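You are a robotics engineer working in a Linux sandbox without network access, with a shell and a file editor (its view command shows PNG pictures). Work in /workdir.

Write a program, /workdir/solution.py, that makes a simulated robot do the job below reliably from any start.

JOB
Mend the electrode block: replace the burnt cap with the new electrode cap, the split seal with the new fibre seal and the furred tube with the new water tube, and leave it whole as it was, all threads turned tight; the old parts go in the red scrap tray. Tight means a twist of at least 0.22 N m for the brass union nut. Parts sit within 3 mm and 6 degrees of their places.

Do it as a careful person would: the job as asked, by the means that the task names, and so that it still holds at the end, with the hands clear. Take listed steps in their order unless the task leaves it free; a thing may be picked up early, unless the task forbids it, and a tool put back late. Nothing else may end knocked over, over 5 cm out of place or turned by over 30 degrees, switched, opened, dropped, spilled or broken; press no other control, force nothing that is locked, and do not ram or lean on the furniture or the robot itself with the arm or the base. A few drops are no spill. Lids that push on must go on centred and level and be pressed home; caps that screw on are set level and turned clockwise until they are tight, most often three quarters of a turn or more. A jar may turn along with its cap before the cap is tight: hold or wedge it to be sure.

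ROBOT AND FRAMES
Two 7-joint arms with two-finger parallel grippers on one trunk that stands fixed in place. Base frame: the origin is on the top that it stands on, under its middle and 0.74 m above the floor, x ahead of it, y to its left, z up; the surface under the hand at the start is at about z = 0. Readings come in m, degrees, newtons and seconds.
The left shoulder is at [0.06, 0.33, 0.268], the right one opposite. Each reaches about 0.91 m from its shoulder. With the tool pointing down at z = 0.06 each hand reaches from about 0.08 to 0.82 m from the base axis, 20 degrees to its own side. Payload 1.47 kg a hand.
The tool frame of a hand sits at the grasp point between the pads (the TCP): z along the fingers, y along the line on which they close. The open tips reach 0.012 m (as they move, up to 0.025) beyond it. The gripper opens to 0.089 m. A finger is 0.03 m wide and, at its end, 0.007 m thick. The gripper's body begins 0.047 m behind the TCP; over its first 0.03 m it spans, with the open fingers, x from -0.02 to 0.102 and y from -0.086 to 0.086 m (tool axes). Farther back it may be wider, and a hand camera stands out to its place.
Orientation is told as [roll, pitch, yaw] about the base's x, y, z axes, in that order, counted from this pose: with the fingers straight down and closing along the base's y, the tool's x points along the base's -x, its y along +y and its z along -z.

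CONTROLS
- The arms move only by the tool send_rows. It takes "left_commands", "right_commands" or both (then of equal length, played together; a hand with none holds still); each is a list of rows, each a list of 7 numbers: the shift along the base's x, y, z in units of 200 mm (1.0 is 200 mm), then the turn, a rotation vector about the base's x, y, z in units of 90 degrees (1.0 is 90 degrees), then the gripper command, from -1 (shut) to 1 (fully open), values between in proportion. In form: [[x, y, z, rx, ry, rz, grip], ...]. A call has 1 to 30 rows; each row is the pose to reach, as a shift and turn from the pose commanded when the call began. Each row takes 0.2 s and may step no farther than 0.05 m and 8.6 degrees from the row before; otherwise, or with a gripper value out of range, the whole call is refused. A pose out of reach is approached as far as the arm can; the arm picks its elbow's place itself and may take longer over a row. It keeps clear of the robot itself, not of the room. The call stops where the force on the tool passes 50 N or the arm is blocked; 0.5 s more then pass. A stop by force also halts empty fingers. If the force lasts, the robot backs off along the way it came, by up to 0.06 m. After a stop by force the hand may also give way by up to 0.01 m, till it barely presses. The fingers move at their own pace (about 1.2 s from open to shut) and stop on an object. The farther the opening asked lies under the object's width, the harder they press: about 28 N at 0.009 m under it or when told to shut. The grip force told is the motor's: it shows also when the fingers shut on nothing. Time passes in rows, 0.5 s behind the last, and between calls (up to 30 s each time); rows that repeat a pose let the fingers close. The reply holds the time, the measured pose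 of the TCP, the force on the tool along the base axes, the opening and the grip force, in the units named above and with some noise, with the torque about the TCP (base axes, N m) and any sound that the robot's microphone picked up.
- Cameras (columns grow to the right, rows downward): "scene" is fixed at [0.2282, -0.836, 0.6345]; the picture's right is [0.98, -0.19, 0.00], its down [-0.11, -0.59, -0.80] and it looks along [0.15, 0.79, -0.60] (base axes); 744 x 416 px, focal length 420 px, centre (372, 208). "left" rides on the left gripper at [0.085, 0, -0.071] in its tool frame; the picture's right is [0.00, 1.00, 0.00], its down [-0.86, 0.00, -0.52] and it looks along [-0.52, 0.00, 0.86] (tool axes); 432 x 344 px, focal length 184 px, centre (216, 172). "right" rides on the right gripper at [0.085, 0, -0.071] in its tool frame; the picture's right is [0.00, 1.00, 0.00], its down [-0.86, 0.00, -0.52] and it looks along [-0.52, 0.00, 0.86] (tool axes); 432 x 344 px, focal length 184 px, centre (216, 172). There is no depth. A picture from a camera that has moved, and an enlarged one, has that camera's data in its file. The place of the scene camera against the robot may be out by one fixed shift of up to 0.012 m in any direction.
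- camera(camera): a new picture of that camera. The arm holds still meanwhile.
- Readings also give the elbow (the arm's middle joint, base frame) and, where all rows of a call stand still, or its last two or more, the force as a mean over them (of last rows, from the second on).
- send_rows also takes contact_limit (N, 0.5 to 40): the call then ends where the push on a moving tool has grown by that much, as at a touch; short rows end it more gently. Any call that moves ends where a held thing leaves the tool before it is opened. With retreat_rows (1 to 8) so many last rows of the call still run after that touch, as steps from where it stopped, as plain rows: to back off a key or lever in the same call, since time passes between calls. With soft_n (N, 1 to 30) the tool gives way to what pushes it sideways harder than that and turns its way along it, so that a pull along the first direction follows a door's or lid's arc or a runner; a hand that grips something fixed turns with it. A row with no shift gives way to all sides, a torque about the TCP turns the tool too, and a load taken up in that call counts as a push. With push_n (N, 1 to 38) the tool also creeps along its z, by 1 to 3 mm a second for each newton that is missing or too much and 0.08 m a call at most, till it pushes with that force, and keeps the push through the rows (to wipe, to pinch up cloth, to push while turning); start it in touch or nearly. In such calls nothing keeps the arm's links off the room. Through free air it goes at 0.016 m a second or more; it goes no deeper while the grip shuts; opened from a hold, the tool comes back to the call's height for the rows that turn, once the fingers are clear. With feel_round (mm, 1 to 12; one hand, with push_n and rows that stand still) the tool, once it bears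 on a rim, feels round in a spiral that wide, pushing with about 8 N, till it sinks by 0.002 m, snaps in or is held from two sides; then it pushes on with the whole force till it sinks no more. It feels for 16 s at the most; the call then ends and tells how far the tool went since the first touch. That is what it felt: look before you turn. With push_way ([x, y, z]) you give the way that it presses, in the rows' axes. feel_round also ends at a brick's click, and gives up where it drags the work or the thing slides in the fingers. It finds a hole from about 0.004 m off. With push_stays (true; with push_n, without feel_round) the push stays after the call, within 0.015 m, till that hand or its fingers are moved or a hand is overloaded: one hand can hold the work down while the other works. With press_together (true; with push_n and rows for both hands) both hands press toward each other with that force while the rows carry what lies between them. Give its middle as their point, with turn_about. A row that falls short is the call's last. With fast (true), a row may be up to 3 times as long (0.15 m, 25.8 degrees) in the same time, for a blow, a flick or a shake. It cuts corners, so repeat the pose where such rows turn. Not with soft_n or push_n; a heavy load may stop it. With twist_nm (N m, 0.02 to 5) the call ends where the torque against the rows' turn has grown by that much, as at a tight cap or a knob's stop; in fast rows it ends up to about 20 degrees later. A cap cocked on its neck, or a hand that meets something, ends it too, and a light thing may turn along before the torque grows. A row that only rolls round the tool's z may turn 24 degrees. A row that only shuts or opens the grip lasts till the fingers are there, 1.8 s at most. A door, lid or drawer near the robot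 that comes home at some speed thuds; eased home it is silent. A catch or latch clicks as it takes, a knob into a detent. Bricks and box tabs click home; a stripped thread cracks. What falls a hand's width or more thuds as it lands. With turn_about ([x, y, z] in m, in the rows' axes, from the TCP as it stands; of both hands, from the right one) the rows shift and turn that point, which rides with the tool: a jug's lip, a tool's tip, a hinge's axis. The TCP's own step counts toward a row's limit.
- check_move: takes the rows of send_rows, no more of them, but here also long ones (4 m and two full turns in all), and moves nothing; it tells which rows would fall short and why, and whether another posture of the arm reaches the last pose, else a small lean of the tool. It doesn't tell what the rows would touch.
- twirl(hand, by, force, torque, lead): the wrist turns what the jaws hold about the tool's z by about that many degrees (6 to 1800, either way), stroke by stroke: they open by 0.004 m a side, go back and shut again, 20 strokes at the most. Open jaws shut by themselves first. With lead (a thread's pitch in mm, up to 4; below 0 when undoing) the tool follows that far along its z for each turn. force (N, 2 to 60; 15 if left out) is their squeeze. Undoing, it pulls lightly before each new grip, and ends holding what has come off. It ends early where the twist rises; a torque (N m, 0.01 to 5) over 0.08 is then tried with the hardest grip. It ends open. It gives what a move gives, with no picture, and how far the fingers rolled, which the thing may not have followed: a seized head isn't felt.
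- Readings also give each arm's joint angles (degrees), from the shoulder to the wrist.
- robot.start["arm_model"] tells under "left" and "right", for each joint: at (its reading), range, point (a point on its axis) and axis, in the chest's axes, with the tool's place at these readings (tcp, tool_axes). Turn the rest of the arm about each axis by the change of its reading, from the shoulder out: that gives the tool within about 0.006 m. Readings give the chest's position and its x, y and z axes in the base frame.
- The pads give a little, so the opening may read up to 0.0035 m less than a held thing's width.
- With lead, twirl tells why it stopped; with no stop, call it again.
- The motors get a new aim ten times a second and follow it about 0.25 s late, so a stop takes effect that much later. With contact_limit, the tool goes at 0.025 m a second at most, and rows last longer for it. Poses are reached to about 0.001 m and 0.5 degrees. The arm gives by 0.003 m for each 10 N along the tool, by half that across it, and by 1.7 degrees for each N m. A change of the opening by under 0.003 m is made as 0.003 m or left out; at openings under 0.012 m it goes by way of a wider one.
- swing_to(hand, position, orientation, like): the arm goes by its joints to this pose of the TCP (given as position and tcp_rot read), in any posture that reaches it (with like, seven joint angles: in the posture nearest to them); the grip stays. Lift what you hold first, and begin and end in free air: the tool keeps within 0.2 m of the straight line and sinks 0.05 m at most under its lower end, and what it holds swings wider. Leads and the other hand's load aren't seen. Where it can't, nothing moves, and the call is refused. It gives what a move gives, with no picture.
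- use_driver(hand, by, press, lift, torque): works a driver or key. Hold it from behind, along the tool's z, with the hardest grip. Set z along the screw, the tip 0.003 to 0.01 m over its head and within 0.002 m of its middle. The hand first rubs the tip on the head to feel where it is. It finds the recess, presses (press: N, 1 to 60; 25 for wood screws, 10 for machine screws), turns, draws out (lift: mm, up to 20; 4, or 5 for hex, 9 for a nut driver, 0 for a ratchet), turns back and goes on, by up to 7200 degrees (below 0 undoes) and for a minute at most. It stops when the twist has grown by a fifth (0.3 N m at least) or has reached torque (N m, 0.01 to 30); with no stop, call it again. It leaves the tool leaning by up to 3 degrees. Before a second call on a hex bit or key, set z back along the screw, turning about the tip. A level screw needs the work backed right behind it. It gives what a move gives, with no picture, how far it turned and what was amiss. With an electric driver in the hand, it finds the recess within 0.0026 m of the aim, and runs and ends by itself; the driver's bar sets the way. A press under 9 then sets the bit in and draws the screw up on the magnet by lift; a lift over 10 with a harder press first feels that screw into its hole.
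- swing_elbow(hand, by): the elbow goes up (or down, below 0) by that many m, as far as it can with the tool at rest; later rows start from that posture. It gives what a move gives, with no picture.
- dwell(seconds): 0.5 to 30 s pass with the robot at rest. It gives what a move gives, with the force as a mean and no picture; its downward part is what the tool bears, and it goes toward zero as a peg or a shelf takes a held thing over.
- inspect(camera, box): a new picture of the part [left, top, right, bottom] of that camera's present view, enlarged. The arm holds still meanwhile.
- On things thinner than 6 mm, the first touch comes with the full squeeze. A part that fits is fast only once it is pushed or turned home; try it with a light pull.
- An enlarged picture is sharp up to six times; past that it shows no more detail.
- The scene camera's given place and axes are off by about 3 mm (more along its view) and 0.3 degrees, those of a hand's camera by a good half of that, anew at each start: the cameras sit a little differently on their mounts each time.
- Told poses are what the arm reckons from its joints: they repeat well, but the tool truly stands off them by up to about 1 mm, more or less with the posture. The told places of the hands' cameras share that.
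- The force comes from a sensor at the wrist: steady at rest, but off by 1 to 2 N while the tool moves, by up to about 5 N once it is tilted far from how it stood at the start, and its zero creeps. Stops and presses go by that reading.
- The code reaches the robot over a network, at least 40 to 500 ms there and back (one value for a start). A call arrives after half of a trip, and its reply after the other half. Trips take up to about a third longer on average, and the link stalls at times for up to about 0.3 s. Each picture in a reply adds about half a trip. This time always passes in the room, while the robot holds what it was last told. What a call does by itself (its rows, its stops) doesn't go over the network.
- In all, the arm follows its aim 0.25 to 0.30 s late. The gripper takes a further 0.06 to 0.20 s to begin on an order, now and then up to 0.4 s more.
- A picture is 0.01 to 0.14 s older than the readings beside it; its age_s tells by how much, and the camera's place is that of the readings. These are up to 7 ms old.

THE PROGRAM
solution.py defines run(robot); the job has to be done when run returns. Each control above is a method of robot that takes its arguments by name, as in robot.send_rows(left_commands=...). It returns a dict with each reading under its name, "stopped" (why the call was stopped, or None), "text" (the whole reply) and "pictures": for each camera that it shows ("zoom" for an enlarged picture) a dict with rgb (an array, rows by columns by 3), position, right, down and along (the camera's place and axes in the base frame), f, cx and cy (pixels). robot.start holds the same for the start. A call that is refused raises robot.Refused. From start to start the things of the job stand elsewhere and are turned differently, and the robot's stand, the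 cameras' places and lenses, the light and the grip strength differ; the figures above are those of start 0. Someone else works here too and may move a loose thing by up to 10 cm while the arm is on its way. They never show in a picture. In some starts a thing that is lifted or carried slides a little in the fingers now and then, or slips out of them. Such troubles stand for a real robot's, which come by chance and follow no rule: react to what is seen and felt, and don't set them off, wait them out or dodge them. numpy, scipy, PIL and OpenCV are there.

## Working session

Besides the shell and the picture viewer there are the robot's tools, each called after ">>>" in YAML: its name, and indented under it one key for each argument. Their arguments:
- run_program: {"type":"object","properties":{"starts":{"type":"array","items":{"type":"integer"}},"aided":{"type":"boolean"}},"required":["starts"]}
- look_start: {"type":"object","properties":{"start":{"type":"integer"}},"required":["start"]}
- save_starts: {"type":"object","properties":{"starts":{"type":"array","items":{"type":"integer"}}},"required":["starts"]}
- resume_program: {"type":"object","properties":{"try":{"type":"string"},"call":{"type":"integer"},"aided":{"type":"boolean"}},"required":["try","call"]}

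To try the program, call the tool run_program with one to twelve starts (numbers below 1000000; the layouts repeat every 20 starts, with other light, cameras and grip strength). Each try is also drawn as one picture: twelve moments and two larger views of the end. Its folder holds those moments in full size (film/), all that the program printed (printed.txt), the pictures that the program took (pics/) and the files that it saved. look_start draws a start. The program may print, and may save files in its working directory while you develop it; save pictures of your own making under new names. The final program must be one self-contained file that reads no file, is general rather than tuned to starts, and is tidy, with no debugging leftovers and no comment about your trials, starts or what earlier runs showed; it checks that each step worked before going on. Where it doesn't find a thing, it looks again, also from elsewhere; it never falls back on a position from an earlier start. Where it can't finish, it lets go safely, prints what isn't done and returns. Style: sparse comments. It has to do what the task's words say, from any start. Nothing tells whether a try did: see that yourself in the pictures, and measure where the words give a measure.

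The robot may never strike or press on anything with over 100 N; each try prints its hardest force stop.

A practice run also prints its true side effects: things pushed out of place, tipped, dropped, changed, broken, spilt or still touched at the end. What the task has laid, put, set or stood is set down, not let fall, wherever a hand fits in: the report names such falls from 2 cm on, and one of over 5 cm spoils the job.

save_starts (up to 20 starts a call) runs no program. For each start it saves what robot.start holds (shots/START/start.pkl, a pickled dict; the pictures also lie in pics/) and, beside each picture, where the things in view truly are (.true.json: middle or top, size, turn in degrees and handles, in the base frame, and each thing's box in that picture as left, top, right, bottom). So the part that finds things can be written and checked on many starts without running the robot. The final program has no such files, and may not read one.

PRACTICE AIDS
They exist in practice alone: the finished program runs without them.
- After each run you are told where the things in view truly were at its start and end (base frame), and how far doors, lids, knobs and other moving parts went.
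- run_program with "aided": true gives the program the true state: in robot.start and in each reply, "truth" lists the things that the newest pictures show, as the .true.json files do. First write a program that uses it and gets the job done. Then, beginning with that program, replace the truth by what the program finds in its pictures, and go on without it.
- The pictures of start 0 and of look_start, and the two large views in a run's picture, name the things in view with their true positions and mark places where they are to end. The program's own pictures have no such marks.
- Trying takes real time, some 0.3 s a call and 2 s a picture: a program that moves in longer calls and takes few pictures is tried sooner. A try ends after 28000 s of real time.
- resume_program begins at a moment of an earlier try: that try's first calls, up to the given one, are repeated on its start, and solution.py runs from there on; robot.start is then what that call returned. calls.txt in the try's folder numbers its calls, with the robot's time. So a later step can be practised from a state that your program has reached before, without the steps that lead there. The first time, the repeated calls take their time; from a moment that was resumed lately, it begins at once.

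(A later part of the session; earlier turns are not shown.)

```bash
cd /workdir && cat src/p5_job.py; cat src/dev_hook.py; cat tmp/e6.py
```

```text
STROKE = 300


class Job(Worker):
    def __init__(self, robot):
        super().__init__(robot)
        self.todo = ["burnt cap", "split seal", "furred tube"]
        self.unfinished = None
        self.rack = None

    def scrap(self):
        """Sets the held part down in the tray, which may have been moved."""
        arm, bench = self.arm, self.bench
        bench.tray = self.seek(find_tray, "scrap tray", [self.overlook(bench.tray.middle)], [arm])
        part, spot = arm.held, bench.tray_spot(arm)
        self.lower(spot)
        before = spot + 0.024 * np.array([heading(bearing(arm.R[:, 0]) + a) for a in range(-50, 51, 5)])
        red = arm.look().share(SHADED_RED, before)
        log('red', red, spot * 1000)  # dev
        if red < 0.5:
            raise Trouble("the scrap tray has moved")
        self.let_go(spot)
        bench.loose.add(part)

    def seated(self, part, seat, slack):
        return self.confirm(part, seat) is not None and apart(part.origin, seat) < slack

    def fit_cap(self, seat):
        arm, cap = self.arm, self.arm.held
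        arm.sounds.clear()
        self.insert(seat, CAP.entry, 0.004)
        top = seat + UP * (CAP.shape.high + tip_reach(0))
        arm.travel(top + UP * 0.012, arm.R)
        arm.jaws(0)
        for force in (22, 30):
            arm.press(force, 16, soft_n=2)
            log('press', arm.force, (arm.p - top) * 1000)  # dev
            arm.move(arm.p + UP * 0.02)
            if any("snap" in sound for sound in arm.sounds):
                break
        else:
            raise Trouble("the cap did not snap on")
        if not self.seated(cap, seat, 0.002):
            raise Trouble("the cap is not on its shank")

    def change_cap(self):
        bench = self.bench
        index = int(np.argmax([sum(view.share(BURNT, CAP.shape.body(socket + UP * CAP.seat, UP)) for view in self.views.values())
                               for socket in bench.sockets]))
        self.use(self.right)
        self.persist(lambda: self.calibrate(index))
        self.transfer(Part("burnt cap", CAP, BURNT, [bench.sockets[index] + UP * CAP.seat], worn=True), self.right, self.scrap)
        self.use(self.left)
        self.persist(lambda: self.calibrate(index + 1 if index < 3 else 2))
        self.persist(lambda: self.measure_socket(index))
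        self.transfer(Part("new cap", CAP, COPPER), self.left, lambda: self.fit_cap(bench.sockets[index] + UP * CAP.seat))
        self.todo.remove("burnt cap")

    def grip(self, part, R):
        socket = min(self.bench.sockets, key=lambda socket: apart(socket, part.origin))
        if part.kind is NUT and apart(socket, part.origin) < 0.006:
            return self.unscrew(part, socket)
        super().grip(part, R)

    def wind(self, wrist):
        """Turns the open hand to the start of its strokes. With the elbow up at their middle, it stays clear."""
        self.arm.roll_to(0, opening=0.048)
        self.arm.straighten(0.05)
        self.arm.roll_to(wrist)

    def unscrew(self, nut, socket):
        arm, depth = self.arm, NUT.grip + tip_reach(NUT.width)
        p = at_height(socket, NUT.seat + depth)
        arm.move(at_height(p, 0.12))
        self.wind(-STROKE / 2)
        if arm.move(p, step=0.005, contact_limit=6):
            raise Trouble("the fingers met something at the nut")
        for stroke in range(8):
            arm.settle(at_height(p, arm.p[2]), attitude(angles(arm.R)[0]), within=0.0012 if stroke else 0.0005)
            arm.roll(STROKE, rise=THREAD_PITCH * STROKE / 360, opening=0)
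            log('undo', stroke, arm.force, arm.torque, arm.width, arm.joints)  # dev
            here = arm.p
            if stroke >= 3 and not arm.feel(UP * 0.007, 4, step=0.002):
                arm.held, arm.grasp = nut, (UP * depth, -UP)
                nut.places = [socket + UP * (NUT.seat + THREAD_LENGTH)]
                return
            if stroke >= 3:
                arm.move(here)
            arm.roll_to(-STROKE / 2, opening=0.048)
        raise Trouble("the nut did not come off")

    def tighten(self, socket):
        arm = self.arm
        p = at_height(socket, NUT.seat + NUT.grip + tip_reach(NUT.width))
        self.wind(STROKE / 2)
        for stroke in range(8):
            arm.settle(p, attitude(angles(arm.R)[0]), within=0.0008)
            rest = arm.torque[2]
            arm.jaws(0.0335)
            stopped = arm.roll(-STROKE, rise=-THREAD_PITCH * STROKE / 360, twist_nm=0.08)
            log('screw', stroke, stopped, arm.joints[6], arm.force, arm.torque, arm.width, arm.squeeze)  # dev
            if stopped:
                arm.jaws(0)
                twists = [0.0, 0.0]
                while len(twists) < 20 and arm.joints[6] > -168 and min(twists[-2:]) < 0.3:
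                    arm.roll(-2)
                    twists.append(arm.torque[2] - rest)
                    if len(twists) > 5 and max(twists) < 0.07:
                        break
                log('twists', np.array(twists))  # dev
                if np.sort(twists)[-2] > 0.26:
                    return arm.jaws(0.048)
            arm.roll_to(STROKE / 2, opening=0.048)
        raise Trouble("the nut did not get tight")

    def fit_nut(self, socket):
        nut, seat = self.arm.held, socket + UP * NUT.seat
        self.insert(seat + UP * THREAD_LENGTH, NUT.entry)
        nut.places.append(seat)
        self.tighten(socket)
        if not self.seated(nut, seat, 0.002):
            raise Trouble("the nut is not down on its seat")

    def find_rack(self, near):
        """The floor of an empty big hole in the parts board, in which a shank can wait."""
        hole = min(self.bench.holes, key=lambda hole: apart(hole, near))
        self.hover(hole + UP * 0.02, self.stance(hole, UP * 0.05, -UP))
        fit = locate(HOLE, [self.picture(HOLE, hole, UP, 0.012)], hole, UP)
        if fit.quality < 0.3:
            raise Trouble("the parts board could not be measured")
        return at_height(fit.origin, HOLE_FLOOR)

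    def service(self, index):
        """Opens a socket, renews what is worn in it and closes it again."""
        arm, bench = self.use(self.left), self.bench
        socket = bench.sockets[index]
        if self.rack is None:
            self.rack = self.persist(lambda: self.find_rack(socket))
        self.persist(lambda: self.measure_socket(index))
        nut = Part("nut", NUT, BRASS, [socket + UP * NUT.seat])
        shank = Part("shank", SHANK, COPPER, [socket + UP * SHANK.seat])
        seal = Part("seal", SEAL, BLUE, [socket + UP * SEAL.seat])
        tube = Part("tube", TUBE, STEEL, [socket + UP * TUBE.seat])
        self.unfinished = index
        self.transfer(nut, arm, self.set_aside)
        bench.open = index
        self.transfer(shank, arm, lambda: self.insert(self.rack, 0.017, 0.005))
        bench.loose.add(shank)
        self.use(self.right)
        self.arm.opening = 0.046
        self.persist(lambda: self.hover(seal.places[0], self.stance(seal.places[0], UP * 0.025, -UP)))
        view = self.arm.look(socket + UP * 0.07, 0.03)
        for part, name, colour, spares in ((seal, "split seal", BROWN, []),
                                           (tube, "furred tube", OLIVE, [at_height(h, HOLE_FLOOR) for h in bench.small_holes])):
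            seat = socket + UP * part.kind.seat
            body = part.shape.body(seat, UP)
            body = body[body[:, 2] > SEAL.seat + 0.008 * (part is tube)]
            log('worn?', name, view.share(colour, body), view.share(part.colour, body))  # dev
            if name in self.todo and view.share(colour, body) > view.share(part.colour, body):
                self.transfer(Part(name, part.kind, colour, [seat], worn=True), self.right, self.scrap)
                part.places = spares
                self.transfer(part, arm, lambda: self.insert(seat, part.kind.entry, 0.004))
                self.todo.remove(name)
        self.use(arm)
        for part in (tube, seal):
            seat = socket + UP * part.kind.seat
            for _ in range(3):
                if self.seated(part, seat, 0.0014 if part is seal else 0.003):
                    break
                self.transfer(part, arm, lambda: self.insert(seat, part.kind.entry, 0.004))
        self.transfer(shank, arm, lambda: self.insert(socket + UP * SHANK.seat, SHANK.entry))
        bench.open = None
        self.transfer(nut, arm, lambda: self.fit_nut(socket))
        self.unfinished = None

    def check_caps(self):
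        """Puts back a cap that has come off on the way."""
        for socket in self.bench.sockets:
            cap, seat = Part("cap", CAP, COPPER), socket + UP * CAP.seat
            arm = self.use(self.left if self.left.radius(socket) < FAR else self.right)
            if not self.persist(lambda: self.seated(cap, seat, 0.005)):
                cap.origin = seat
                self.transfer(cap, arm, lambda: self.fit_cap(seat))

    def mend(self):
        self.survey()
        self.change_cap()
        for index in (1, 2, 3, 0):
            if self.todo:
                self.service(index)
        if self.todo:
            raise Trouble("no worn part was found")
        self.check_caps()

    def withdraw(self):
        """Sets down what is still held, lets go and takes the hand clear."""
        arm = self.arm
        if arm.held:
            with suppress(Trouble):
                self.set_aside()
        if arm.held:
            arm.held = None
            with suppress(Trouble):
                arm.feel(-UP * arm.p[2], 3, step=0.005)
        with suppress(Trouble):
            arm.jaws(min(arm.width + 0.01, FULL_OPENING))
            self.park()

    def report(self):
        for name in self.todo:
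            print(f"Not done: the {name} is not replaced.")
        if self.unfinished is not None:
            print(f"Not done: socket {self.unfinished + 1} is not closed and tight.")


def run(robot):
    job = Job(robot)
    try:
        job.mend()
        print("The block is mended.")
    except Trouble as trouble:
        print(f"Stopped: {trouble}.")
    finally:
        job.withdraw()
        job.report()


import pickle, sys
np.set_printoptions(precision=2, suppress=True, linewidth=200)
DEV = dict(n=0, truth=None, clock=0, calls=0)
_look, _read = Arm.look, Arm.read
def look(self, point=None, radius=0.03):
    v = _look(self, point, radius)
    name = sys._getframe(1).f_code.co_name
    if name.startswith('<') or name == 'picture': name = sys._getframe(2).f_code.co_name
    r = DEV['reply']; pic = r['pictures']['zoom' if point is not None else self.side]
    pickle.dump(dict(pic, name=name, side=self.side, p=self.p, R=self.R, width=self.width, truth=r.get('truth'), P=point, joints=self.joints,
                     mount=self.mount, white=v.white, held=self.held and self.held.name, grasp=self.grasp, call=DEV['calls']), open(f"{DEV['n']:03d}_{name}.pkl", 'wb'))
    DEV['n'] += 1; DEV['truth'] = r.get('truth')
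    return v
Arm.look = look
def log(*a):
    line = ' '.join(map(str, (f"[{DEV['clock']:.0f}s c{DEV['calls']} p{DEV['n'] - 1}]", *a)))
    open('log.txt', 'a').write(line + '\n')
    if str(a[0]) in ('SLIP', 'NOTE') or DEV.get('loud'): print(line[:260])
class Spy:
    def __init__(self, robot): self.r, self.start, self.Refused = robot, robot.start, robot.Refused
    def __getattr__(self, name):
        def call(**k):
            DEV['calls'] += 1
            r = DEV['reply'] = getattr(self.r, name)(**k)
            if name == "check_move": return r
            DEV['clock'] = r.get('clock', DEV['clock'])
            extra = [l[:200] for l in r['text'].split('\n') if l.startswith('heard') or 'short' in l or 'left the tool' in l or 'blocked' in l]
            if extra: log(name, extra)
            side = k.get('hand') or k.get('camera') or ('left' if 'left_commands' in k else 'right')
            rows = k.get(side + '_commands')
            g = lambda n: np.array(r[f'{side}_{n}'], float)
            if name not in ('camera', 'inspect'): open('moves.txt', 'a').write(' '.join(map(str, (DEV['calls'], f"{DEV['clock']:.1f}", side[0], sys._getframe(2).f_code.co_name + '<' + sys._getframe(3).f_code.co_name + '<' + sys._getframe(4).f_code.co_name + '<' + sys._getframe(5).f_code.co_name,
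                (len(rows), np.array(rows[-1][:3]) * 200) if rows else name, {a: b for a, b in k.items() if 'commands' not in a and a not in ('like', 'position', 'orientation', 'hand')}, '->', g('position') * 1000, g('tcp_rot'), 'F', g('wrist_force'), 'w', g('gripper_width'), g('grip_force'), 'j', g('joint angles').round().astype(int), (r['stopped'] or '')[:90]))).replace('array', '') + '\n')
            return r
        return call
_run = run
def run(robot):
    if 'arm_model' not in robot.start: robot.start['arm_model'] = pickle.load(open('/workdir/shots/0/start.pkl', 'rb'))['arm_model']
    DEV['start'] = robot.start
    _run(Spy(robot))
_survey = Worker.survey
def survey(self):
    _survey(self); b = self.bench
    pickle.dump((b.sockets, b.holes, b.small_holes, tuple(b.tray), None, None), open('bench.pkl', 'wb'))
Worker.survey = survey

# own drops: opens the fingers half way through chosen carries
_carry = Worker.carry
DROPS = dict(done=set(), rng=None)
def carry(self, point, height, wish=lambda R: 0.0):
    arm = self.arm; part = arm.held
    if DROPS['rng'] is None: DROPS['rng'] = np.random.default_rng(int(abs(self.bench.tray.middle[1]) * 1e7))
    rng = DROPS['rng']
    if part.name in WANTED and part.name not in DROPS['done'] and apart(point, arm.p) > 0.05:
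        DROPS['done'].add(part.name)
        d = unit((point - arm.p) * [1, 1, 0])
        p = arm.aloft(arm.p + (point - arm.p) * rng.uniform(0.15, 0.85))
        arm.travel(p - d * 0.01, attitude(arm.yaw(p, np.clip(arm.wound(), -130, 130))))
        arm.held, arm.opening = None, part.width + 0.012
        arm.move(p + d * 0.02, step=0.03)
        arm.jaws(0)
        raise Slipped(f"own drop of the {part.name}")
    return _carry(self, point, height, wish)
Worker.carry = carry
_grip = Worker.grip
def grip(self, part, R):
    if part.axis[2] < 0.8: log('NOTE', 'take', part.name, part.middle() * 1000, part.axis, angles(R), round(self.arm.wound()), self.arm.joints.round())
    _grip(self, part, R)
Worker.grip = grip
WANTED = {'burnt cap', 'split seal', 'seal', 'furred tube', 'nut'}
```

```bash
cd /workdir && cat src/p2_fit.py
```

```text
BLURS = 0.0005, 0.0003, 0.00018, 0.00012


class Shape:
    """A turned part, or a stack of them, given by counter-clockwise outlines of (radius, height) corners in mm.

    A corner with a third entry draws no edge of its own. Screens only hide what is behind them.
    """
    CELL = 0.0001

    def __init__(self, outlines, screens=()):
        self.rings = np.array([c for o in outlines for c in o if len(c) == 2 and c[0] > 0]) / 1000
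        solids = [np.array([c[:2] for c in o], float) for o in (*outlines, *screens)]
        walls = []
        for outline in solids[:len(outlines)]:
            for a, b in zip(outline, outline[1:]):
                count = round(np.linalg.norm(b - a) / 0.8) or 1
                if b[1] > a[1]:
                    walls += [[*(a + (b - a) * (k + 0.5) / count) / 1000, *unit(b - a)[::-1] * [1, -1]] for k in range(count)]
        self.walls = np.reshape(walls, (-1, 4))
        self.corners = np.vstack(solids) / 1000
        self.low, (self.radius, self.high) = self.corners[:, 1].min(), self.corners.max(axis=0)
        solid = np.zeros((int((self.high - self.low) / self.CELL) + 9, int(self.radius / self.CELL) + 5), np.uint8)
        for s in solids:
            cv2.fillPoly(solid, [np.round((s / 1000 - [0, self.low]) / self.CELL + [0, 4]).astype(np.int32)], 1)
        self.solid = cv2.erode(solid, np.ones((5, 5), np.uint8)).astype(bool)
        cloud = np.random.default_rng(0).uniform([-self.radius, -self.radius, self.low], [self.radius, self.radius, self.high], (1500, 3))
        self.cloud = cloud[self.inside(cloud)]

    def body(self, origin, axis):
        """Points all through the part."""
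        return origin + self.cloud @ aligning(UP, axis + [1e-6, 0, 0]).T

    def depth(self, axis):
        """How far the part reaches below its middle."""
        return axis[2] * self.high / 2 + np.max(self.corners @ [np.hypot(*axis[:2]), -axis[2]])

    def inside(self, local):
        column = np.hypot(local[..., 0], local[..., 1]) / self.CELL
        row = (local[..., 2] - self.low) / self.CELL + 4
        return self.solid[np.clip(np.round(row).astype(int), 0, len(self.solid) - 1),
                          np.clip(np.round(column).astype(int), 0, self.solid.shape[1] - 1)]

    def contour(self, origin, axis, eye):
        """The edge points that can be seen from the eye, each with the normal of its plane of sight."""
        across = eye - origin - (eye - origin) @ axis * axis + 1e-9 * np.cross(axis, [0.6, 0.8, 0.0])
        frame = np.array([unit(across), np.cross(axis, unit(across)), axis])
        eye = frame @ (eye - origin)
        points, normals = [], []
        for r, h in self.rings:
            a = np.linspace(0, 2 * np.pi, max(24, int(2 * np.pi * r / 0.0008)), endpoint=False)
            ring = np.c_[r * np.cos(a), r * np.sin(a), np.full_like(a, h)]
            points.append(ring)
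            normals.append(unit(np.cross(np.c_[-np.sin(a), np.cos(a), 0 * a], eye - ring)))
        r, h, outward, upward = self.walls.T
        cosine = (r - upward / outward * (eye[2] - h)) / eye[0]
        r, h, outward, upward, cosine = (v[np.abs(cosine) < 1] for v in (r, h, outward, upward, cosine))
        for side in (-1, 1):
            out = np.c_[cosine, side * np.sqrt(1 - cosine ** 2), 0 * r]
            points.append(out * r[:, None] + np.outer(h, UP))
            normals.append(out * outward[:, None] + np.outer(upward, UP))
        points, normals = np.vstack(points), np.vstack(normals)
        ray = points[:, None] + unit(eye - points)[:, None] * np.geomspace(0.0003, 0.09, 70)[:, None]
        seen = ~self.inside(ray).any(axis=1)
        return origin + points[seen] @ frame, normals[seen] @ frame


class View:
    """A picture with its camera; that of a hand also knows where the fingers are."""

    def __init__(self, picture, arm=None, white=None):
        self.rgb = picture["rgb"]
        self.eye = np.array(picture["position"], float)
        self.axes = Rotation.from_matrix(np.array([picture[k] for k in ("right", "down", "along")])).as_matrix()
        self.f, self.centre = picture["f"], np.array([picture["cx"], picture["cy"]]) - 0.5
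        self.hand, self.earlier = arm and (arm.p, arm.R, arm.width), None
        if arm:
            self.eye = self.eye + arm.R @ arm.mount[:3]
            self.axes = self.axes @ turned(arm.R @ arm.mount[3:]).T
        self.smooth = cv2.GaussianBlur(self.rgb.astype(np.float32), (0, 0), 0.7)
        self.white = self.table_colour() if white is None else white
        self.hsv = cv2.cvtColor(self.smooth / self.white, cv2.COLOR_RGB2HSV)
        self.tones = self.smooth @ np.array([[0.33, 1.0, 0.45], [0.33, -1.0, 0.45], [0.33, 0.0, -0.9]], np.float32)

    def table_colour(self):
        upper = self.smooth[:len(self.smooth) * 3 // 5].reshape(-1, 3)
        grey = (np.ptp(upper, axis=1) < 0.3 * upper.max(axis=1)) & (upper.max(axis=1) > 50)
        return np.median(upper[grey], axis=0)

    def project(self, points):
        local = (points - self.eye) @ self.axes.T
        return self.centre + self.f * local[..., :2] / np.maximum(local[..., 2:], 1e-4)

    def ground(self, pixels, z):
        """Where the rays through these pixels meet the level plane at z."""
        rays = ((pixels - self.centre) / self.f) @ self.axes[:2] + self.axes[2]
        return self.eye + rays * ((z - self.eye[2]) / np.minimum(rays[..., 2:], -1e-3))

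    def shows(self, points, margin=3):
        pixels = self.project(points)
        shown = np.all((pixels > margin) & (pixels < np.array(self.rgb.shape[1::-1]) - 1 - margin), axis=-1)
        if self.hand:
            p, R, width = self.hand
            local, eye = (points - p) @ R, (self.eye - p) @ R
            for x in (0.015, 0.008, 0.0, -0.015):
                share = (x - eye[0]) / np.minimum(local[..., 0] - eye[0], -1e-6)
                y, z = (eye[k] + share * (local[..., k] - eye[k]) for k in (1, 2))
                back = tip_reach(width) - z
                shown &= ~((share < 1.05) & (back > 0) & (np.abs(y) > width / 2 - 0.0004)
                           & (np.abs(y) < width / 2 + 0.009 + 0.75 * back))
            shown &= (local[..., 2] - eye[2]) > 0.3 * (eye[0] - local[..., 0])
        return shown

    def sample(self, image, pixels):
        pixels = pixels.astype(np.float32)
        return cv2.remap(image, pixels[..., 0], pixels[..., 1], cv2.INTER_LINEAR, borderMode=cv2.BORDER_REPLICATE)

    def share(self, colour, points):
        """How many of the points that can be seen have this colour; glare counts for any bright one."""
        columns, rows = np.round(self.project(points[self.shows(points)])).astype(int).T
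        hsv = self.hsv[rows, columns]
        glare = (self.smooth[rows, columns].max(axis=1) > 230) & (hsv[:, 1] > 0.2) & (colour.value[1] > 1)
        return np.sum(colour(hsv) | glare) / max(len(hsv), 1)

    def changed(self):
        """Where the picture differs from the earlier one from the same place."""
        near = np.ones((3, 3))
        old = self.earlier.smooth * np.median(self.smooth / (self.earlier.smooth + 0.1), axis=(0, 1))
        beyond = np.maximum(self.smooth - cv2.dilate(old, near), cv2.erode(old, near) - self.smooth)
        return beyond.max(axis=2) > 4 + 0.06 * old.mean(axis=2)

    def blobs(self, mask, z):
        """The patches of a mask that lie wholly in the picture, laid onto the level plane at z."""
        found = []
        for outline in cv2.findContours(mask.astype(np.uint8), cv2.RETR_EXTERNAL, cv2.CHAIN_APPROX_NONE)[0]:
            outline = outline[:, 0]
            if outline.min() < 1 or np.any(outline.max(axis=0) > np.array(mask.shape[::-1]) - 2):
                continue
            ground = self.ground(outline, z)
            middle, (a, b), angle = cv2.minAreaRect(ground[:, :2].astype(np.float32))
            pixel = (ground[0] - self.eye) @ self.axes[2] / self.f
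            if apart(middle, self.eye) < 1.6 * (self.eye[2] - z):
                found.append(Blob(at_height(middle, z), max(a, b) + pixel, min(a, b) + pixel, angle + 90 * (a < b)))
        return found

    def edges(self, points, normals, offsets):
        """How strong an edge lies at each offset along each point's normal, from 0 to 1."""
        along = unit(np.cross(normals, points - self.eye))
        lines = points[:, None] + normals[:, None] * offsets[:, None]
        pixel = np.linalg.norm(points.mean(axis=0) - self.eye) / self.f
        profile = np.mean([self.sample(self.tones, self.project(lines + along[:, None] * s * pixel))
                           for s in (-2.4, -1.2, 0, 1.2, 2.4)], axis=0)
        pitch = (offsets[1] - offsets[0]) / pixel
        slope = ndimage.gaussian_filter1d(profile, max(0.8 / pitch, 0.6), axis=1, order=1, mode="nearest") / pitch
        light = ndimage.uniform_filter1d(profile[..., 0], 31, axis=1, mode="nearest")
        return np.linalg.norm(slope, axis=2) / (light + 14)


def freedoms(shifts=(), turns=(), pivot=(0, 0, 0)):
    """Ways in which a thing may be off, each as large as is likely: rows of a shift and a turn about the origin."""
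    return np.array([np.r_[s, 0, 0, 0] for s in shifts] + [np.r_[np.cross(pivot, t), t] for t in turns])


class Sighting:
    """A shape as it is expected in a view; what lies under the floor is hidden."""
    STEP = 0.00008

    def __init__(self, shape, view, origin, axis, ways, floor=-1.0):
        self.shape, self.view, self.origin, self.axis, self.ways, self.floor = shape, view, origin, axis, ways, floor

    def pose(self, amounts):
        shift, turn = np.split(amounts @ self.ways, 2)
        return self.origin + shift + np.cross(turn, self.origin), turned(turn) @ self.axis

    def measure(self, amounts, reach):
        """Edge strengths across the expected contour, and how the contour moves with the amounts."""
        points, normals = self.shape.contour(*self.pose(amounts), self.view.eye)
        shown = self.view.shows(points) & (points[:, 2] > self.floor)
        points, normals = points[shown], normals[shown]
        if len(points) < 20:
            raise Trouble("a part is out of view")
        offsets = np.arange(-reach, reach + 1e-6, self.STEP)
        return self.view.edges(points, normals, offsets), offsets, np.c_[normals, np.cross(points, normals)] @ self.ways.T

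    def likeness(self, amounts, colour):
        """For each row of amounts, how well the shape meets the edges and the colour in the view."""
        view, (shift, turn) = self.view, np.split((amounts @ self.ways)[:, None], 2, axis=2)
        points, normals = self.shape.contour(self.origin, self.axis, view.eye)
        every = len(points) // 90 + 1

        def seen(image, points):
            return view.sample(image, view.project(points + shift + np.cross(turn, points)))
        a, b = (seen(view.tones, points[::every] + normals[::every] * side) for side in (-0.0012, 0.0012))
        contrast = np.linalg.norm(a - b, axis=2) / ((a + b)[..., 0] / 2 + 14)
        tint = colour(seen(view.hsv, self.shape.body(self.origin, self.axis)[:40]))
        return np.mean(contrast / (contrast + 0.12), axis=1) + 0.4 * tint.mean(axis=1)


def search(sighting, span, count):
    """The amounts, within the span and for the first so many ways, at which most edges are met."""
    amounts = np.zeros(len(sighting.ways))
    strength, offsets, moves = sighting.measure(amounts, span * np.sqrt(count) + 0.001)
    sizes = np.abs(moves[:, :count]).max(axis=0)
    strength = strength / (strength + 0.05)
    steps = np.arange(-span, span + 1e-6, max(0.0003, span / (40 if count < 3 else 12)))
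    strength = ndimage.gaussian_filter1d(ndimage.maximum_filter1d(strength, 3, axis=1), 2, axis=1)
    grid = np.stack(np.meshgrid(*[steps] * count), axis=-1).reshape(-1, count) / sizes
    index = np.round((grid @ moves[:, :count].T - offsets[0]) / Sighting.STEP).astype(int)
    scores = strength[np.arange(len(moves)), np.clip(index, 0, len(offsets) - 1)].mean(axis=1)
    amounts[:count] = grid[np.argmax(scores)]
    return amounts


def refine(sightings, amounts, blurs=BLURS):
    """Pulls the contours onto the nearest edges; also gives the share of the contour that lies on edges."""
    for blur in blurs:
        strength, offsets, moves = zip(*(s.measure(amounts, 0.0016) for s in sightings))
        strength, offsets, moves = np.vstack(strength), offsets[0], np.vstack(moves)
        before, here, after = strength[:, :-2], strength[:, 1:-1], strength[:, 2:]
        peaks = (here > before) & (here >= after)
        places = offsets[1:-1] + Sighting.STEP * peaks * (before - after) / np.minimum(2 * (before + after - 2 * here), -1e-9)
        worth = peaks * here ** 2 / (here ** 2 + 0.035 ** 2)
        change = np.zeros_like(amounts)
        for _ in range(12):
            weights = worth * np.exp(-0.5 * ((places - (moves @ change)[:, None]) / blur) ** 2)
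            weights /= weights.sum(axis=1, keepdims=True) + 0.3
            trust = weights.sum(axis=1)
            noise = (4 * blur) ** 2
            change = np.linalg.solve((moves.T * trust) @ moves / noise + np.eye(len(amounts)),
                                     moves.T @ (weights * places).sum(axis=1) / noise - amounts)
        amounts = amounts + change
    return amounts, float(np.mean(trust > 0.4))


def locate(shape, views, origin, axis, floor=-1.0, lift=0.0003):
    """Fits a shape that rests within some millimetres of this pose."""
    ways = freedoms(np.diag([0.01, 0.01, lift]), [0.05 * UP], origin + axis * shape.high / 2)
    sightings = [Sighting(shape, view, origin, axis, ways, floor) for view in views]
    amounts, quality = refine(sightings, np.mean([search(s, 0.008, 2) for s in sightings], axis=0))
    log('locate', sightings[0].pose(amounts)[0] * 1000, 'off', (sightings[0].pose(amounts)[0] - origin) * 1000, 'q', round(quality, 2))  # dev
    return Fit(*sightings[0].pose(amounts), quality)
```

```bash
cd /workdir && ls runs/035_start12 | head -20; grep -n "" runs/035_start12/log.txt | sed -n '30,140p' | cut -c1-220
```

```text
000_view_from.pkl
001_view_from.pkl
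002_view_from.pkl
003_view_from.pkl
004_view_from.pkl
005_view_from.pkl
006_both_sides.pkl
007_both_sides.pkl
008_both_sides.pkl
009_both_sides.pkl
010_confirm.pkl
011_overlook.pkl
012_scrap.pkl
013_both_sides.pkl
014_both_sides.pkl
015_both_sides.pkl
016_both_sides.pkl
017_both_sides.pkl
018_both_sides.pkl
019_both_sides.pkl
30:[159s c82 p24] locate [482.37 269.08  18.07] off [-0.92 -1.62  0.07] q 0.59
31:[166s c86 p26] locate [351.6   34.47  -0.31] off [-0.06  0.31 -0.31] q 0.58
32:[173s c88 p27] locate [351.34  34.13  53.95] off [-0.26 -0.34  0.26] q 0.52
33:[173s c88 p27]    colour nut 0.65
34:[187s c94 p27] undo 0 [-2.  -1.   0.6] [0.02 0.08 0.03] 0.0373 [ 58.7   2.7 -13.3 139.2   1.1  38.  149.1]
35:[196s c96 p27] undo 1 [-2.2 -0.5  0.6] [ 0.02  0.09 -0.04] 0.038 [ 46.3   2.3  -0.9 139.3   0.2  38.1 149.9]
36:[205s c98 p27] undo 2 [-2.2 -0.7  0.7] [ 0.06 -0.08 -0.05] 0.0375 [ 38.9   2.2   6.4 139.3   0.4  38.3 149.3]
37:[214s c101 p27] undo 3 [-1.3 -2.9 -0.5] [-0.04  0.12  0.  ] 0.0373 [ 34.1   2.4  11.2 138.6  -0.4  39.3 150.4]
38:[220s c104 p27] send_rows ['heard: thud']
39:[224s c106 p27] SLIP nut [290.1   35.99 152.  ] 0.0 23.0
40:[233s c112 p30]   hyp 0.47 1.24 0.04
41:[233s c112 p30]   hyp 0.47 1.25 0.04
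42:[233s c112 p30]   hyp 0.53 1.22 0.05
43:[233s c112 p30]   hyp 0.53 1.23 0.05
44:[233s c112 p30]   hyp 0.53 1.23 0.05
45:[233s c112 p30]   hyp 0.48 1.24 0.04
46:[233s c112 p30]   hyp 0.51 1.22 0.03
47:[233s c112 p30]   hyp 0.14 0.92 0.16
48:[233s c112 p30] recognise nut [290.03  35.96  31.  ] (array([313.28,  48.83,  30.42]), array([-0.72,  0.7 ,  0.03]), np.float64(0.8792292536699374))
49:[239s c114 p31] locate [312.57  48.54  30.36] off [-0.7  -0.28 -0.06] q 0.42
50:[239s c114 p31]    colour nut 0.97
51:[239s c114 p31] NOTE take nut [304.88  56.4   30.67] [-0.7   0.71  0.03] [-23.12   0.     0.  ] -155 [  77.  -10.  -29.  147.   -8.   42. -149.]
52:[245s c117 p31] grip nut 0.0 22.3 [-0.7   0.71  0.03] [-23.12   0.     0.  ]
53:[254s c122 p33]   hyp 0.51 1.2 0.0
54:[254s c122 p33]   hyp 0.51 1.2 0.0
55:[254s c122 p33]   hyp 0.6 1.18 0.0
56:[254s c122 p33]   hyp 0.6 1.18 0.0
57:[254s c122 p33]   hyp 0.6 1.18 0.0
58:[254s c122 p33]   hyp 0.51 1.19 0.0
59:[254s c122 p33]   hyp 0.6 1.18 0.0
60:[254s c122 p33]   hyp 0.22 0.96 0.16
61:[254s c122 p33] recognise nut [304.88  56.4   31.  ] (array([291.6 ,  51.05,  30.83]), array([ 0.91, -0.42, -0.  ]), np.float64(0.8926097323700474))
62:[266s c125 p34] locate [291.25  50.9   31.11] off [-0.35 -0.15  0.28] q 0.68
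63:[266s c125 p34]    colour nut 0.99
64:[266s c125 p34] NOTE take nut [301.26  46.34  31.09] [ 0.91 -0.41 -0.  ] [-14.59   0.     0.  ] -145 [  72.   -9.  -23.  146.   -5.   42. -141.]
65:[272s c128 p34] grip nut 0.0375 27.7 [ 0.91 -0.41 -0.  ] [-14.59   0.     0.  ]
66:[283s c131 p34] lower nut True [-0.58 -0.27  0.27]
67:[289s c136 p36]   hyp 0.55 1.16 0.0
68:[289s c136 p36]   hyp 0.55 1.15 0.0
69:[289s c136 p36]   hyp 0.55 1.16 0.0
70:[289s c136 p36]   hyp 0.36 1.08 0.0
71:[289s c136 p36]   hyp 0.36 1.09 0.0
72:[289s c136 p36]   hyp 0.36 1.07 0.0
73:[289s c136 p36]   hyp 0.36 1.06 0.0
74:[289s c136 p36]   hyp 0.17 0.89 0.0
75:[289s c136 p36] recognise nut [197.52 119.76  19.  ] (array([190.96, 111.25,  18.04]), array([ 0.66,  0.75, -0.  ]), np.float64(0.8578297809642904))
76:[305s c142 p37] locate [190.9  111.64  18.14] off [-0.06  0.39  0.1 ] q 0.9
77:[305s c142 p37]    colour nut 0.82
78:[305s c142 p37] NOTE take nut [198.11 119.95  18.13] [ 0.66  0.76 -0.  ] [48.95 45.    0.  ] -89 [  65.  -15.  -56.  162.   32.   56. -144.]
79:[314s c146 p37] grip nut 0.0375 26.7 [ 0.66  0.76 -0.  ] [48.95 45.    0.  ]
80:[324s c150 p37] lower nut True [-0.2  -0.09  0.25]
81:[331s c153 p38] locate [162.91  61.49   0.21] off [0.91 1.49 0.21] q 0.73
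82:[331s c153 p38]    colour nut 0.89
83:[337s c156 p38] grip nut 0.0375 27.2 [0. 0. 1.] [-9.33  0.    0.  ]
84:[343s c159 p38] lower nut True [ 0.05 -0.68  0.11]
85:[348s c162 p39] locate [351.48  34.91  47.99] off [-0.13  0.44  0.3 ] q 0.55
86:[348s c162 p39]    colour shank 1.0
87:[355s c165 p39] grip shank 0.0196 27.9 [0. 0. 1.] [39.6  0.   0. ]
88:[361s c168 p40] regard shank was [ 0.25  0.   60.21] [-0.2 -0. ] seen [ 1.45 -0.6  59.55] [-0.88  0.11] q [0.55 0.5  0.23 0.23 0.46 0.42]
89:[369s c173 p40] insert shank None [-0.76 -0.48  0.74]
90:[382s c180 p41] worn? split seal 0.803347280334728 0.0
91:[383s c182 p42] locate [350.43  35.67  61.45] off [-1.17  1.2  -0.24] q 0.69
92:[383s c182 p42]    colour split seal 0.9
93:[388s c185 p42] grip split seal 0.0288 9.3 [0. 0. 1.] [-48.66   0.     0.  ]
94:[396s c187 p42] send_rows ['heard: thud', 'stopped in row 22 (right hand): the held thing left the tool; the commanded pose is now the measured one']
95:[398s c188 p42] SLIP split seal [ 338.37 -353.05  195.15] 0.0248 0.0
96:[408s c195 p45]   hyp 0.14 0.84 0.0
97:[408s c195 p45]   hyp 0.17 0.84 0.0
98:[408s c195 p45]   hyp 0.16 0.83 0.0
99:[408s c195 p45]   hyp 0.14 0.79 0.0
100:[408s c195 p45]   hyp 0.14 0.82 0.0
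101:[408s c195 p45]   hyp 0.13 0.79 0.0
102:[408s c195 p45]   hyp 0.15 0.77 0.0
103:[408s c195 p45]   hyp 0.14 0.78 0.08
104:[408s c195 p45] recognise split seal [ 338.38 -353.06   19.  ] None
105:[421s c201 p48]   hyp 0.22 0.95 0.0
106:[421s c201 p48]   hyp 0.24 0.88 0.0
107:[421s c201 p48]   hyp 0.18 0.85 0.13
108:[421s c201 p48]   hyp 0.17 0.87 0.0
109:[421s c201 p48]   hyp 0.21 0.86 0.35
110:[421s c201 p48]   hyp 0.31 0.86 0.0
111:[421s c201 p48]   hyp 0.2 0.85 0.0
112:[421s c201 p48]   hyp 0.33 0.76 0.08
113:[421s c201 p48] recognise split seal [ 346.02 -415.86    9.19] None
114:[430s c206 p50]   hyp 0.25 0.75 0.87
115:[430s c206 p50]   hyp 0.24 0.74 0.49
116:[430s c206 p50]   hyp 0.18 0.74 0.5
117:[430s c206 p50]   hyp 0.33 0.74 0.38
118:[430s c206 p50]   hyp 0.19 0.71 0.04
119:[430s c206 p50]   hyp 0.17 0.72 0.11
120:[430s c206 p50]   hyp 0.18 0.69 0.12
121:[430s c206 p50]   hyp 0.14 0.67 0.35
122:[430s c206 p50] recognise split seal [ 305.36 -157.13   17.14] None
123:[437s c210 p52]   hyp 0.29 0.91 0.48
124:[437s c210 p52]   hyp 0.29 0.92 0.59
125:[437s c210 p52]   hyp 0.31 0.84 0.51
126:[437s c210 p52]   hyp 0.31 0.92 0.52
127:[437s c210 p52]   hyp 0.27 0.78 0.0
128:[437s c210 p52]   hyp 0.14 0.75 0.17
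129:[437s c210 p52]   hyp 0.27 0.7 0.33
130:[437s c210 p52]   hyp 0.29 0.74 0.0
131:[437s c210 p52] recognise split seal [402.16 -84.95  38.37] None
132:[444s c214 p54]   hyp 0.23 0.73 0.76
133:[444s c214 p54]   hyp 0.2 0.78 0.72
134:[444s c214 p54]   hyp 0.22 0.73 0.56
135:[444s c214 p54]   hyp 0.19 0.71 0.17
136:[444s c214 p54]   hyp 0.18 0.65 0.0
137:[444s c214 p54]   hyp 0.15 0.66 0.03
138:[444s c214 p54]   hyp 0.15 0.63 0.22
139:[444s c214 p54]   hyp 0.17 0.67 0.14
140:[444s c214 p54] recognise split seal [300.92 -72.68  14.96] None
```

```bash
cd /workdir && awk '$1>=272 && $1<=296' runs/035_start12/moves.txt | cut -c1-260; cat runs/035_start12/printed.txt | cut -c1-200 | tail -30
```

```text
272 568.6 l swing<swing<park<use swing_to {} -> [221.9 674.9 329.8] [  0.    0.2 125. ] F [ 1.1 -0.1  0. ] w 0.0888 0.1 j [ -62  -19   -3  119   -1   80 -119] 
273 571.7 r send<follow<travel<both_sides (11, ([  89.35,  248.34, -151.9 ])) {} -> [ 309.1 -425.8  177.7] [   0.     0.  -111.3] F [-0.2  0.  -0.6] w 0.06 0.1 j [ -42  -41   20  159   14   62 -102] 
275 574.9 r send<roll<both_sides<examine (8, ([-0., -0.,  0.])) {} -> [ 310.3 -425.8  177.9] [ 0.   0.1 68.7] F [-0.1  0.2 -0.6] w 0.06 0.1 j [-80 -62  50 155  44  79  51] 
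277 579.1 r straighten<travel<hover<confirm swing_elbow {'by': 0.2} -> [ 310.3 -425.9  178.2] [ 0.  -0.1 68.8] F [-0.1  0.1 -0.3] w 0.06 0.1 j [-41 -41  19 158  14  62  78] 
278 584.8 r send<follow<travel<hover (24, ([ -3.04,  13.16, -91.08])) {} -> [ 307.1 -412.8   87. ] [  -0.2    0.1 -143.6] F [-0.2  0.3 -0.6] w 0.046 0.2 j [ -6 -28 -15 169 -11  40 -47] 
280 586.9 r send<follow<move<grip (2, ([  0.64,  -0.39, -46.68])) {} -> [ 307.6 -413.3   40.7] [   0.1   -0.2 -143.2] F [ 0.   0.3 -0.5] w 0.046 0.1 j [ -6 -17 -16 171 -11  26 -48] 
281 588.7 r send<follow<move<grip (5, ([ 0.14,  0.11, 20.9 ])) {'contact_limit': 6} -> [ 307.5 -413.    61.2] [   0.1    0.1 -143.7] F [-0.2  0.2  0. ] w 0.046 0.0 j [ -6 -22 -15 170 -11  32 -47] 
282 590.2 r send<jaws<grip<grip (1, ([0., 0., 0.])) {} -> [ 307.7 -413.    61.4] [  -0.1    0.2 -143.7] F [-0.2 -0.3 -0.5] w 0.0248 0.0 j [ -6 -22 -16 170 -11  32 -48] 
283 591.7 r send<jaws<grip<grip (1, ([0., 0., 0.])) {} -> [ 307.7 -413.    61.4] [  -0.1    0.2 -143.7] F [-0.2 -0.4 -0.4] w 0.046 0.1 j [ -6 -22 -16 170 -11  32 -48] 
284 594.8 r send<follow<travel<both_sides (11, ([  0.04,  -0.19, 116.6 ])) {} -> [ 307.6 -412.9  177.9] [   0.1    0.  -108.5] F [ 0.   0.2 -0.5] w 0.06 0.0 j [  2 -43 -19 160 -15  62 -77] 
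286 597.9 r send<roll<both_sides<examine (8, ([-0.,  0.,  0.])) {} -> [ 307.9 -413.   177.5] [ 0.   0.1 70.9] F [-0.2 -0.2 -0.6] w 0.06 0.2 j [-38 -43  19 160  14  62  78] 
288 606.6 r send<follow<travel<hover (24, ([ -0.17,  -0.31, -89.76])) {} -> [ 306.5 -413.4   87.5] [  -0.2   -0.2 -138.1] F [-0.1  0.2 -0.5] w 0.046 0.0 j [ -4 -29 -17 168 -13  40 -52] 
290 608.6 r send<follow<move<grip (2, ([  1.43,   0.35, -46.75])) {} -> [ 308.4 -413.6   41.3] [  -0.1   -0.2 -138.6] F [ 0.  -0.1 -0.8] w 0.046 0.0 j [ -3 -17 -19 170 -12  26 -52] 
291 610.5 r send<follow<move<grip (5, ([-0.47,  0.55, 20.3 ])) {'contact_limit': 6} -> [ 308.5 -412.7   61.4] [   0.3    0.3 -138.6] F [-0.2 -0.1 -0.6] w 0.046 0.2 j [ -4 -23 -18 170 -13  32 -51] 
292 612.0 r send<jaws<grip<grip (1, ([0., 0., 0.])) {} -> [ 308.6 -412.7   61.3] [   0.3    0.3 -138.6] F [-0.2  0.  -0.5] w 0.0248 0.0 j [ -4 -23 -18 170 -13  32 -51] 
293 613.5 r send<jaws<grip<grip (1, ([0., 0., 0.])) {} -> [ 308.6 -412.7   61.3] [   0.3    0.3 -138.5] F [-0.1  0.1 -0.6] w 0.046 0.2 j [ -4 -23 -18 170 -13  32 -51] 
294 616.5 r send<follow<travel<both_sides (10, ([ -0.67,  -0.35, 116.7 ])) {} -> [ 307.7 -413.1  178.4] [   0.2    0.1 -108.7] F [ 0.  -0.1 -0.4] w 0.06 0.0 j [  3 -43 -20 160 -15  63 -76] 
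296 619.5 r send<roll<both_sides<examine (8, ([-0., -0.,  0.])) {} -> [ 307.7 -413.   178.1] [-0.3  0.  71.1] F [ 0.   0.1 -0.3] w 0.06 0.1 j [-38 -43  18 160  14  62  78] 
[224s c106 p27] SLIP nut [290.1   35.99 152.  ] 0.0 23.0
Trying again: own drop of the nut.
[239s c114 p31] NOTE take nut [304.88  56.4   30.67] [-0.7   0.71  0.03] [-23.12   0.     0.  ] -155 [  77.  -10.  -29.  147.   -8.   42. -149.]
Trying again: the nut was not between the fingers.
[266s c125 p34] NOTE take nut [301.26  46.34  31.09] [ 0.91 -0.41 -0.  ] [-14.59   0.     0.  ] -145 [  72.   -9.  -23.  146.   -5.   42. -141.]
[305s c142 p37] NOTE take nut [198.11 119.95  18.13] [ 0.66  0.76 -0.  ] [48.95 45.    0.  ] -89 [  65.  -15.  -56.  162.   32.   56. -144.]
[398s c188 p42] SLIP split seal [ 338.37 -353.05  195.15] 0.0248 0.0
Trying again: the split seal slipped.
Trying again: the split seal was not between the fingers.
Trying again: the split seal was not between the fingers.
Trying again: the split seal was not between the fingers.
Trying again: the split seal was not between the fingers.
Stopped: the split seal was not between the fingers.
Not done: the split seal is not replaced.
Not done: the furred tube is not replaced.
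Not done: socket 2 is not closed and tight.
```

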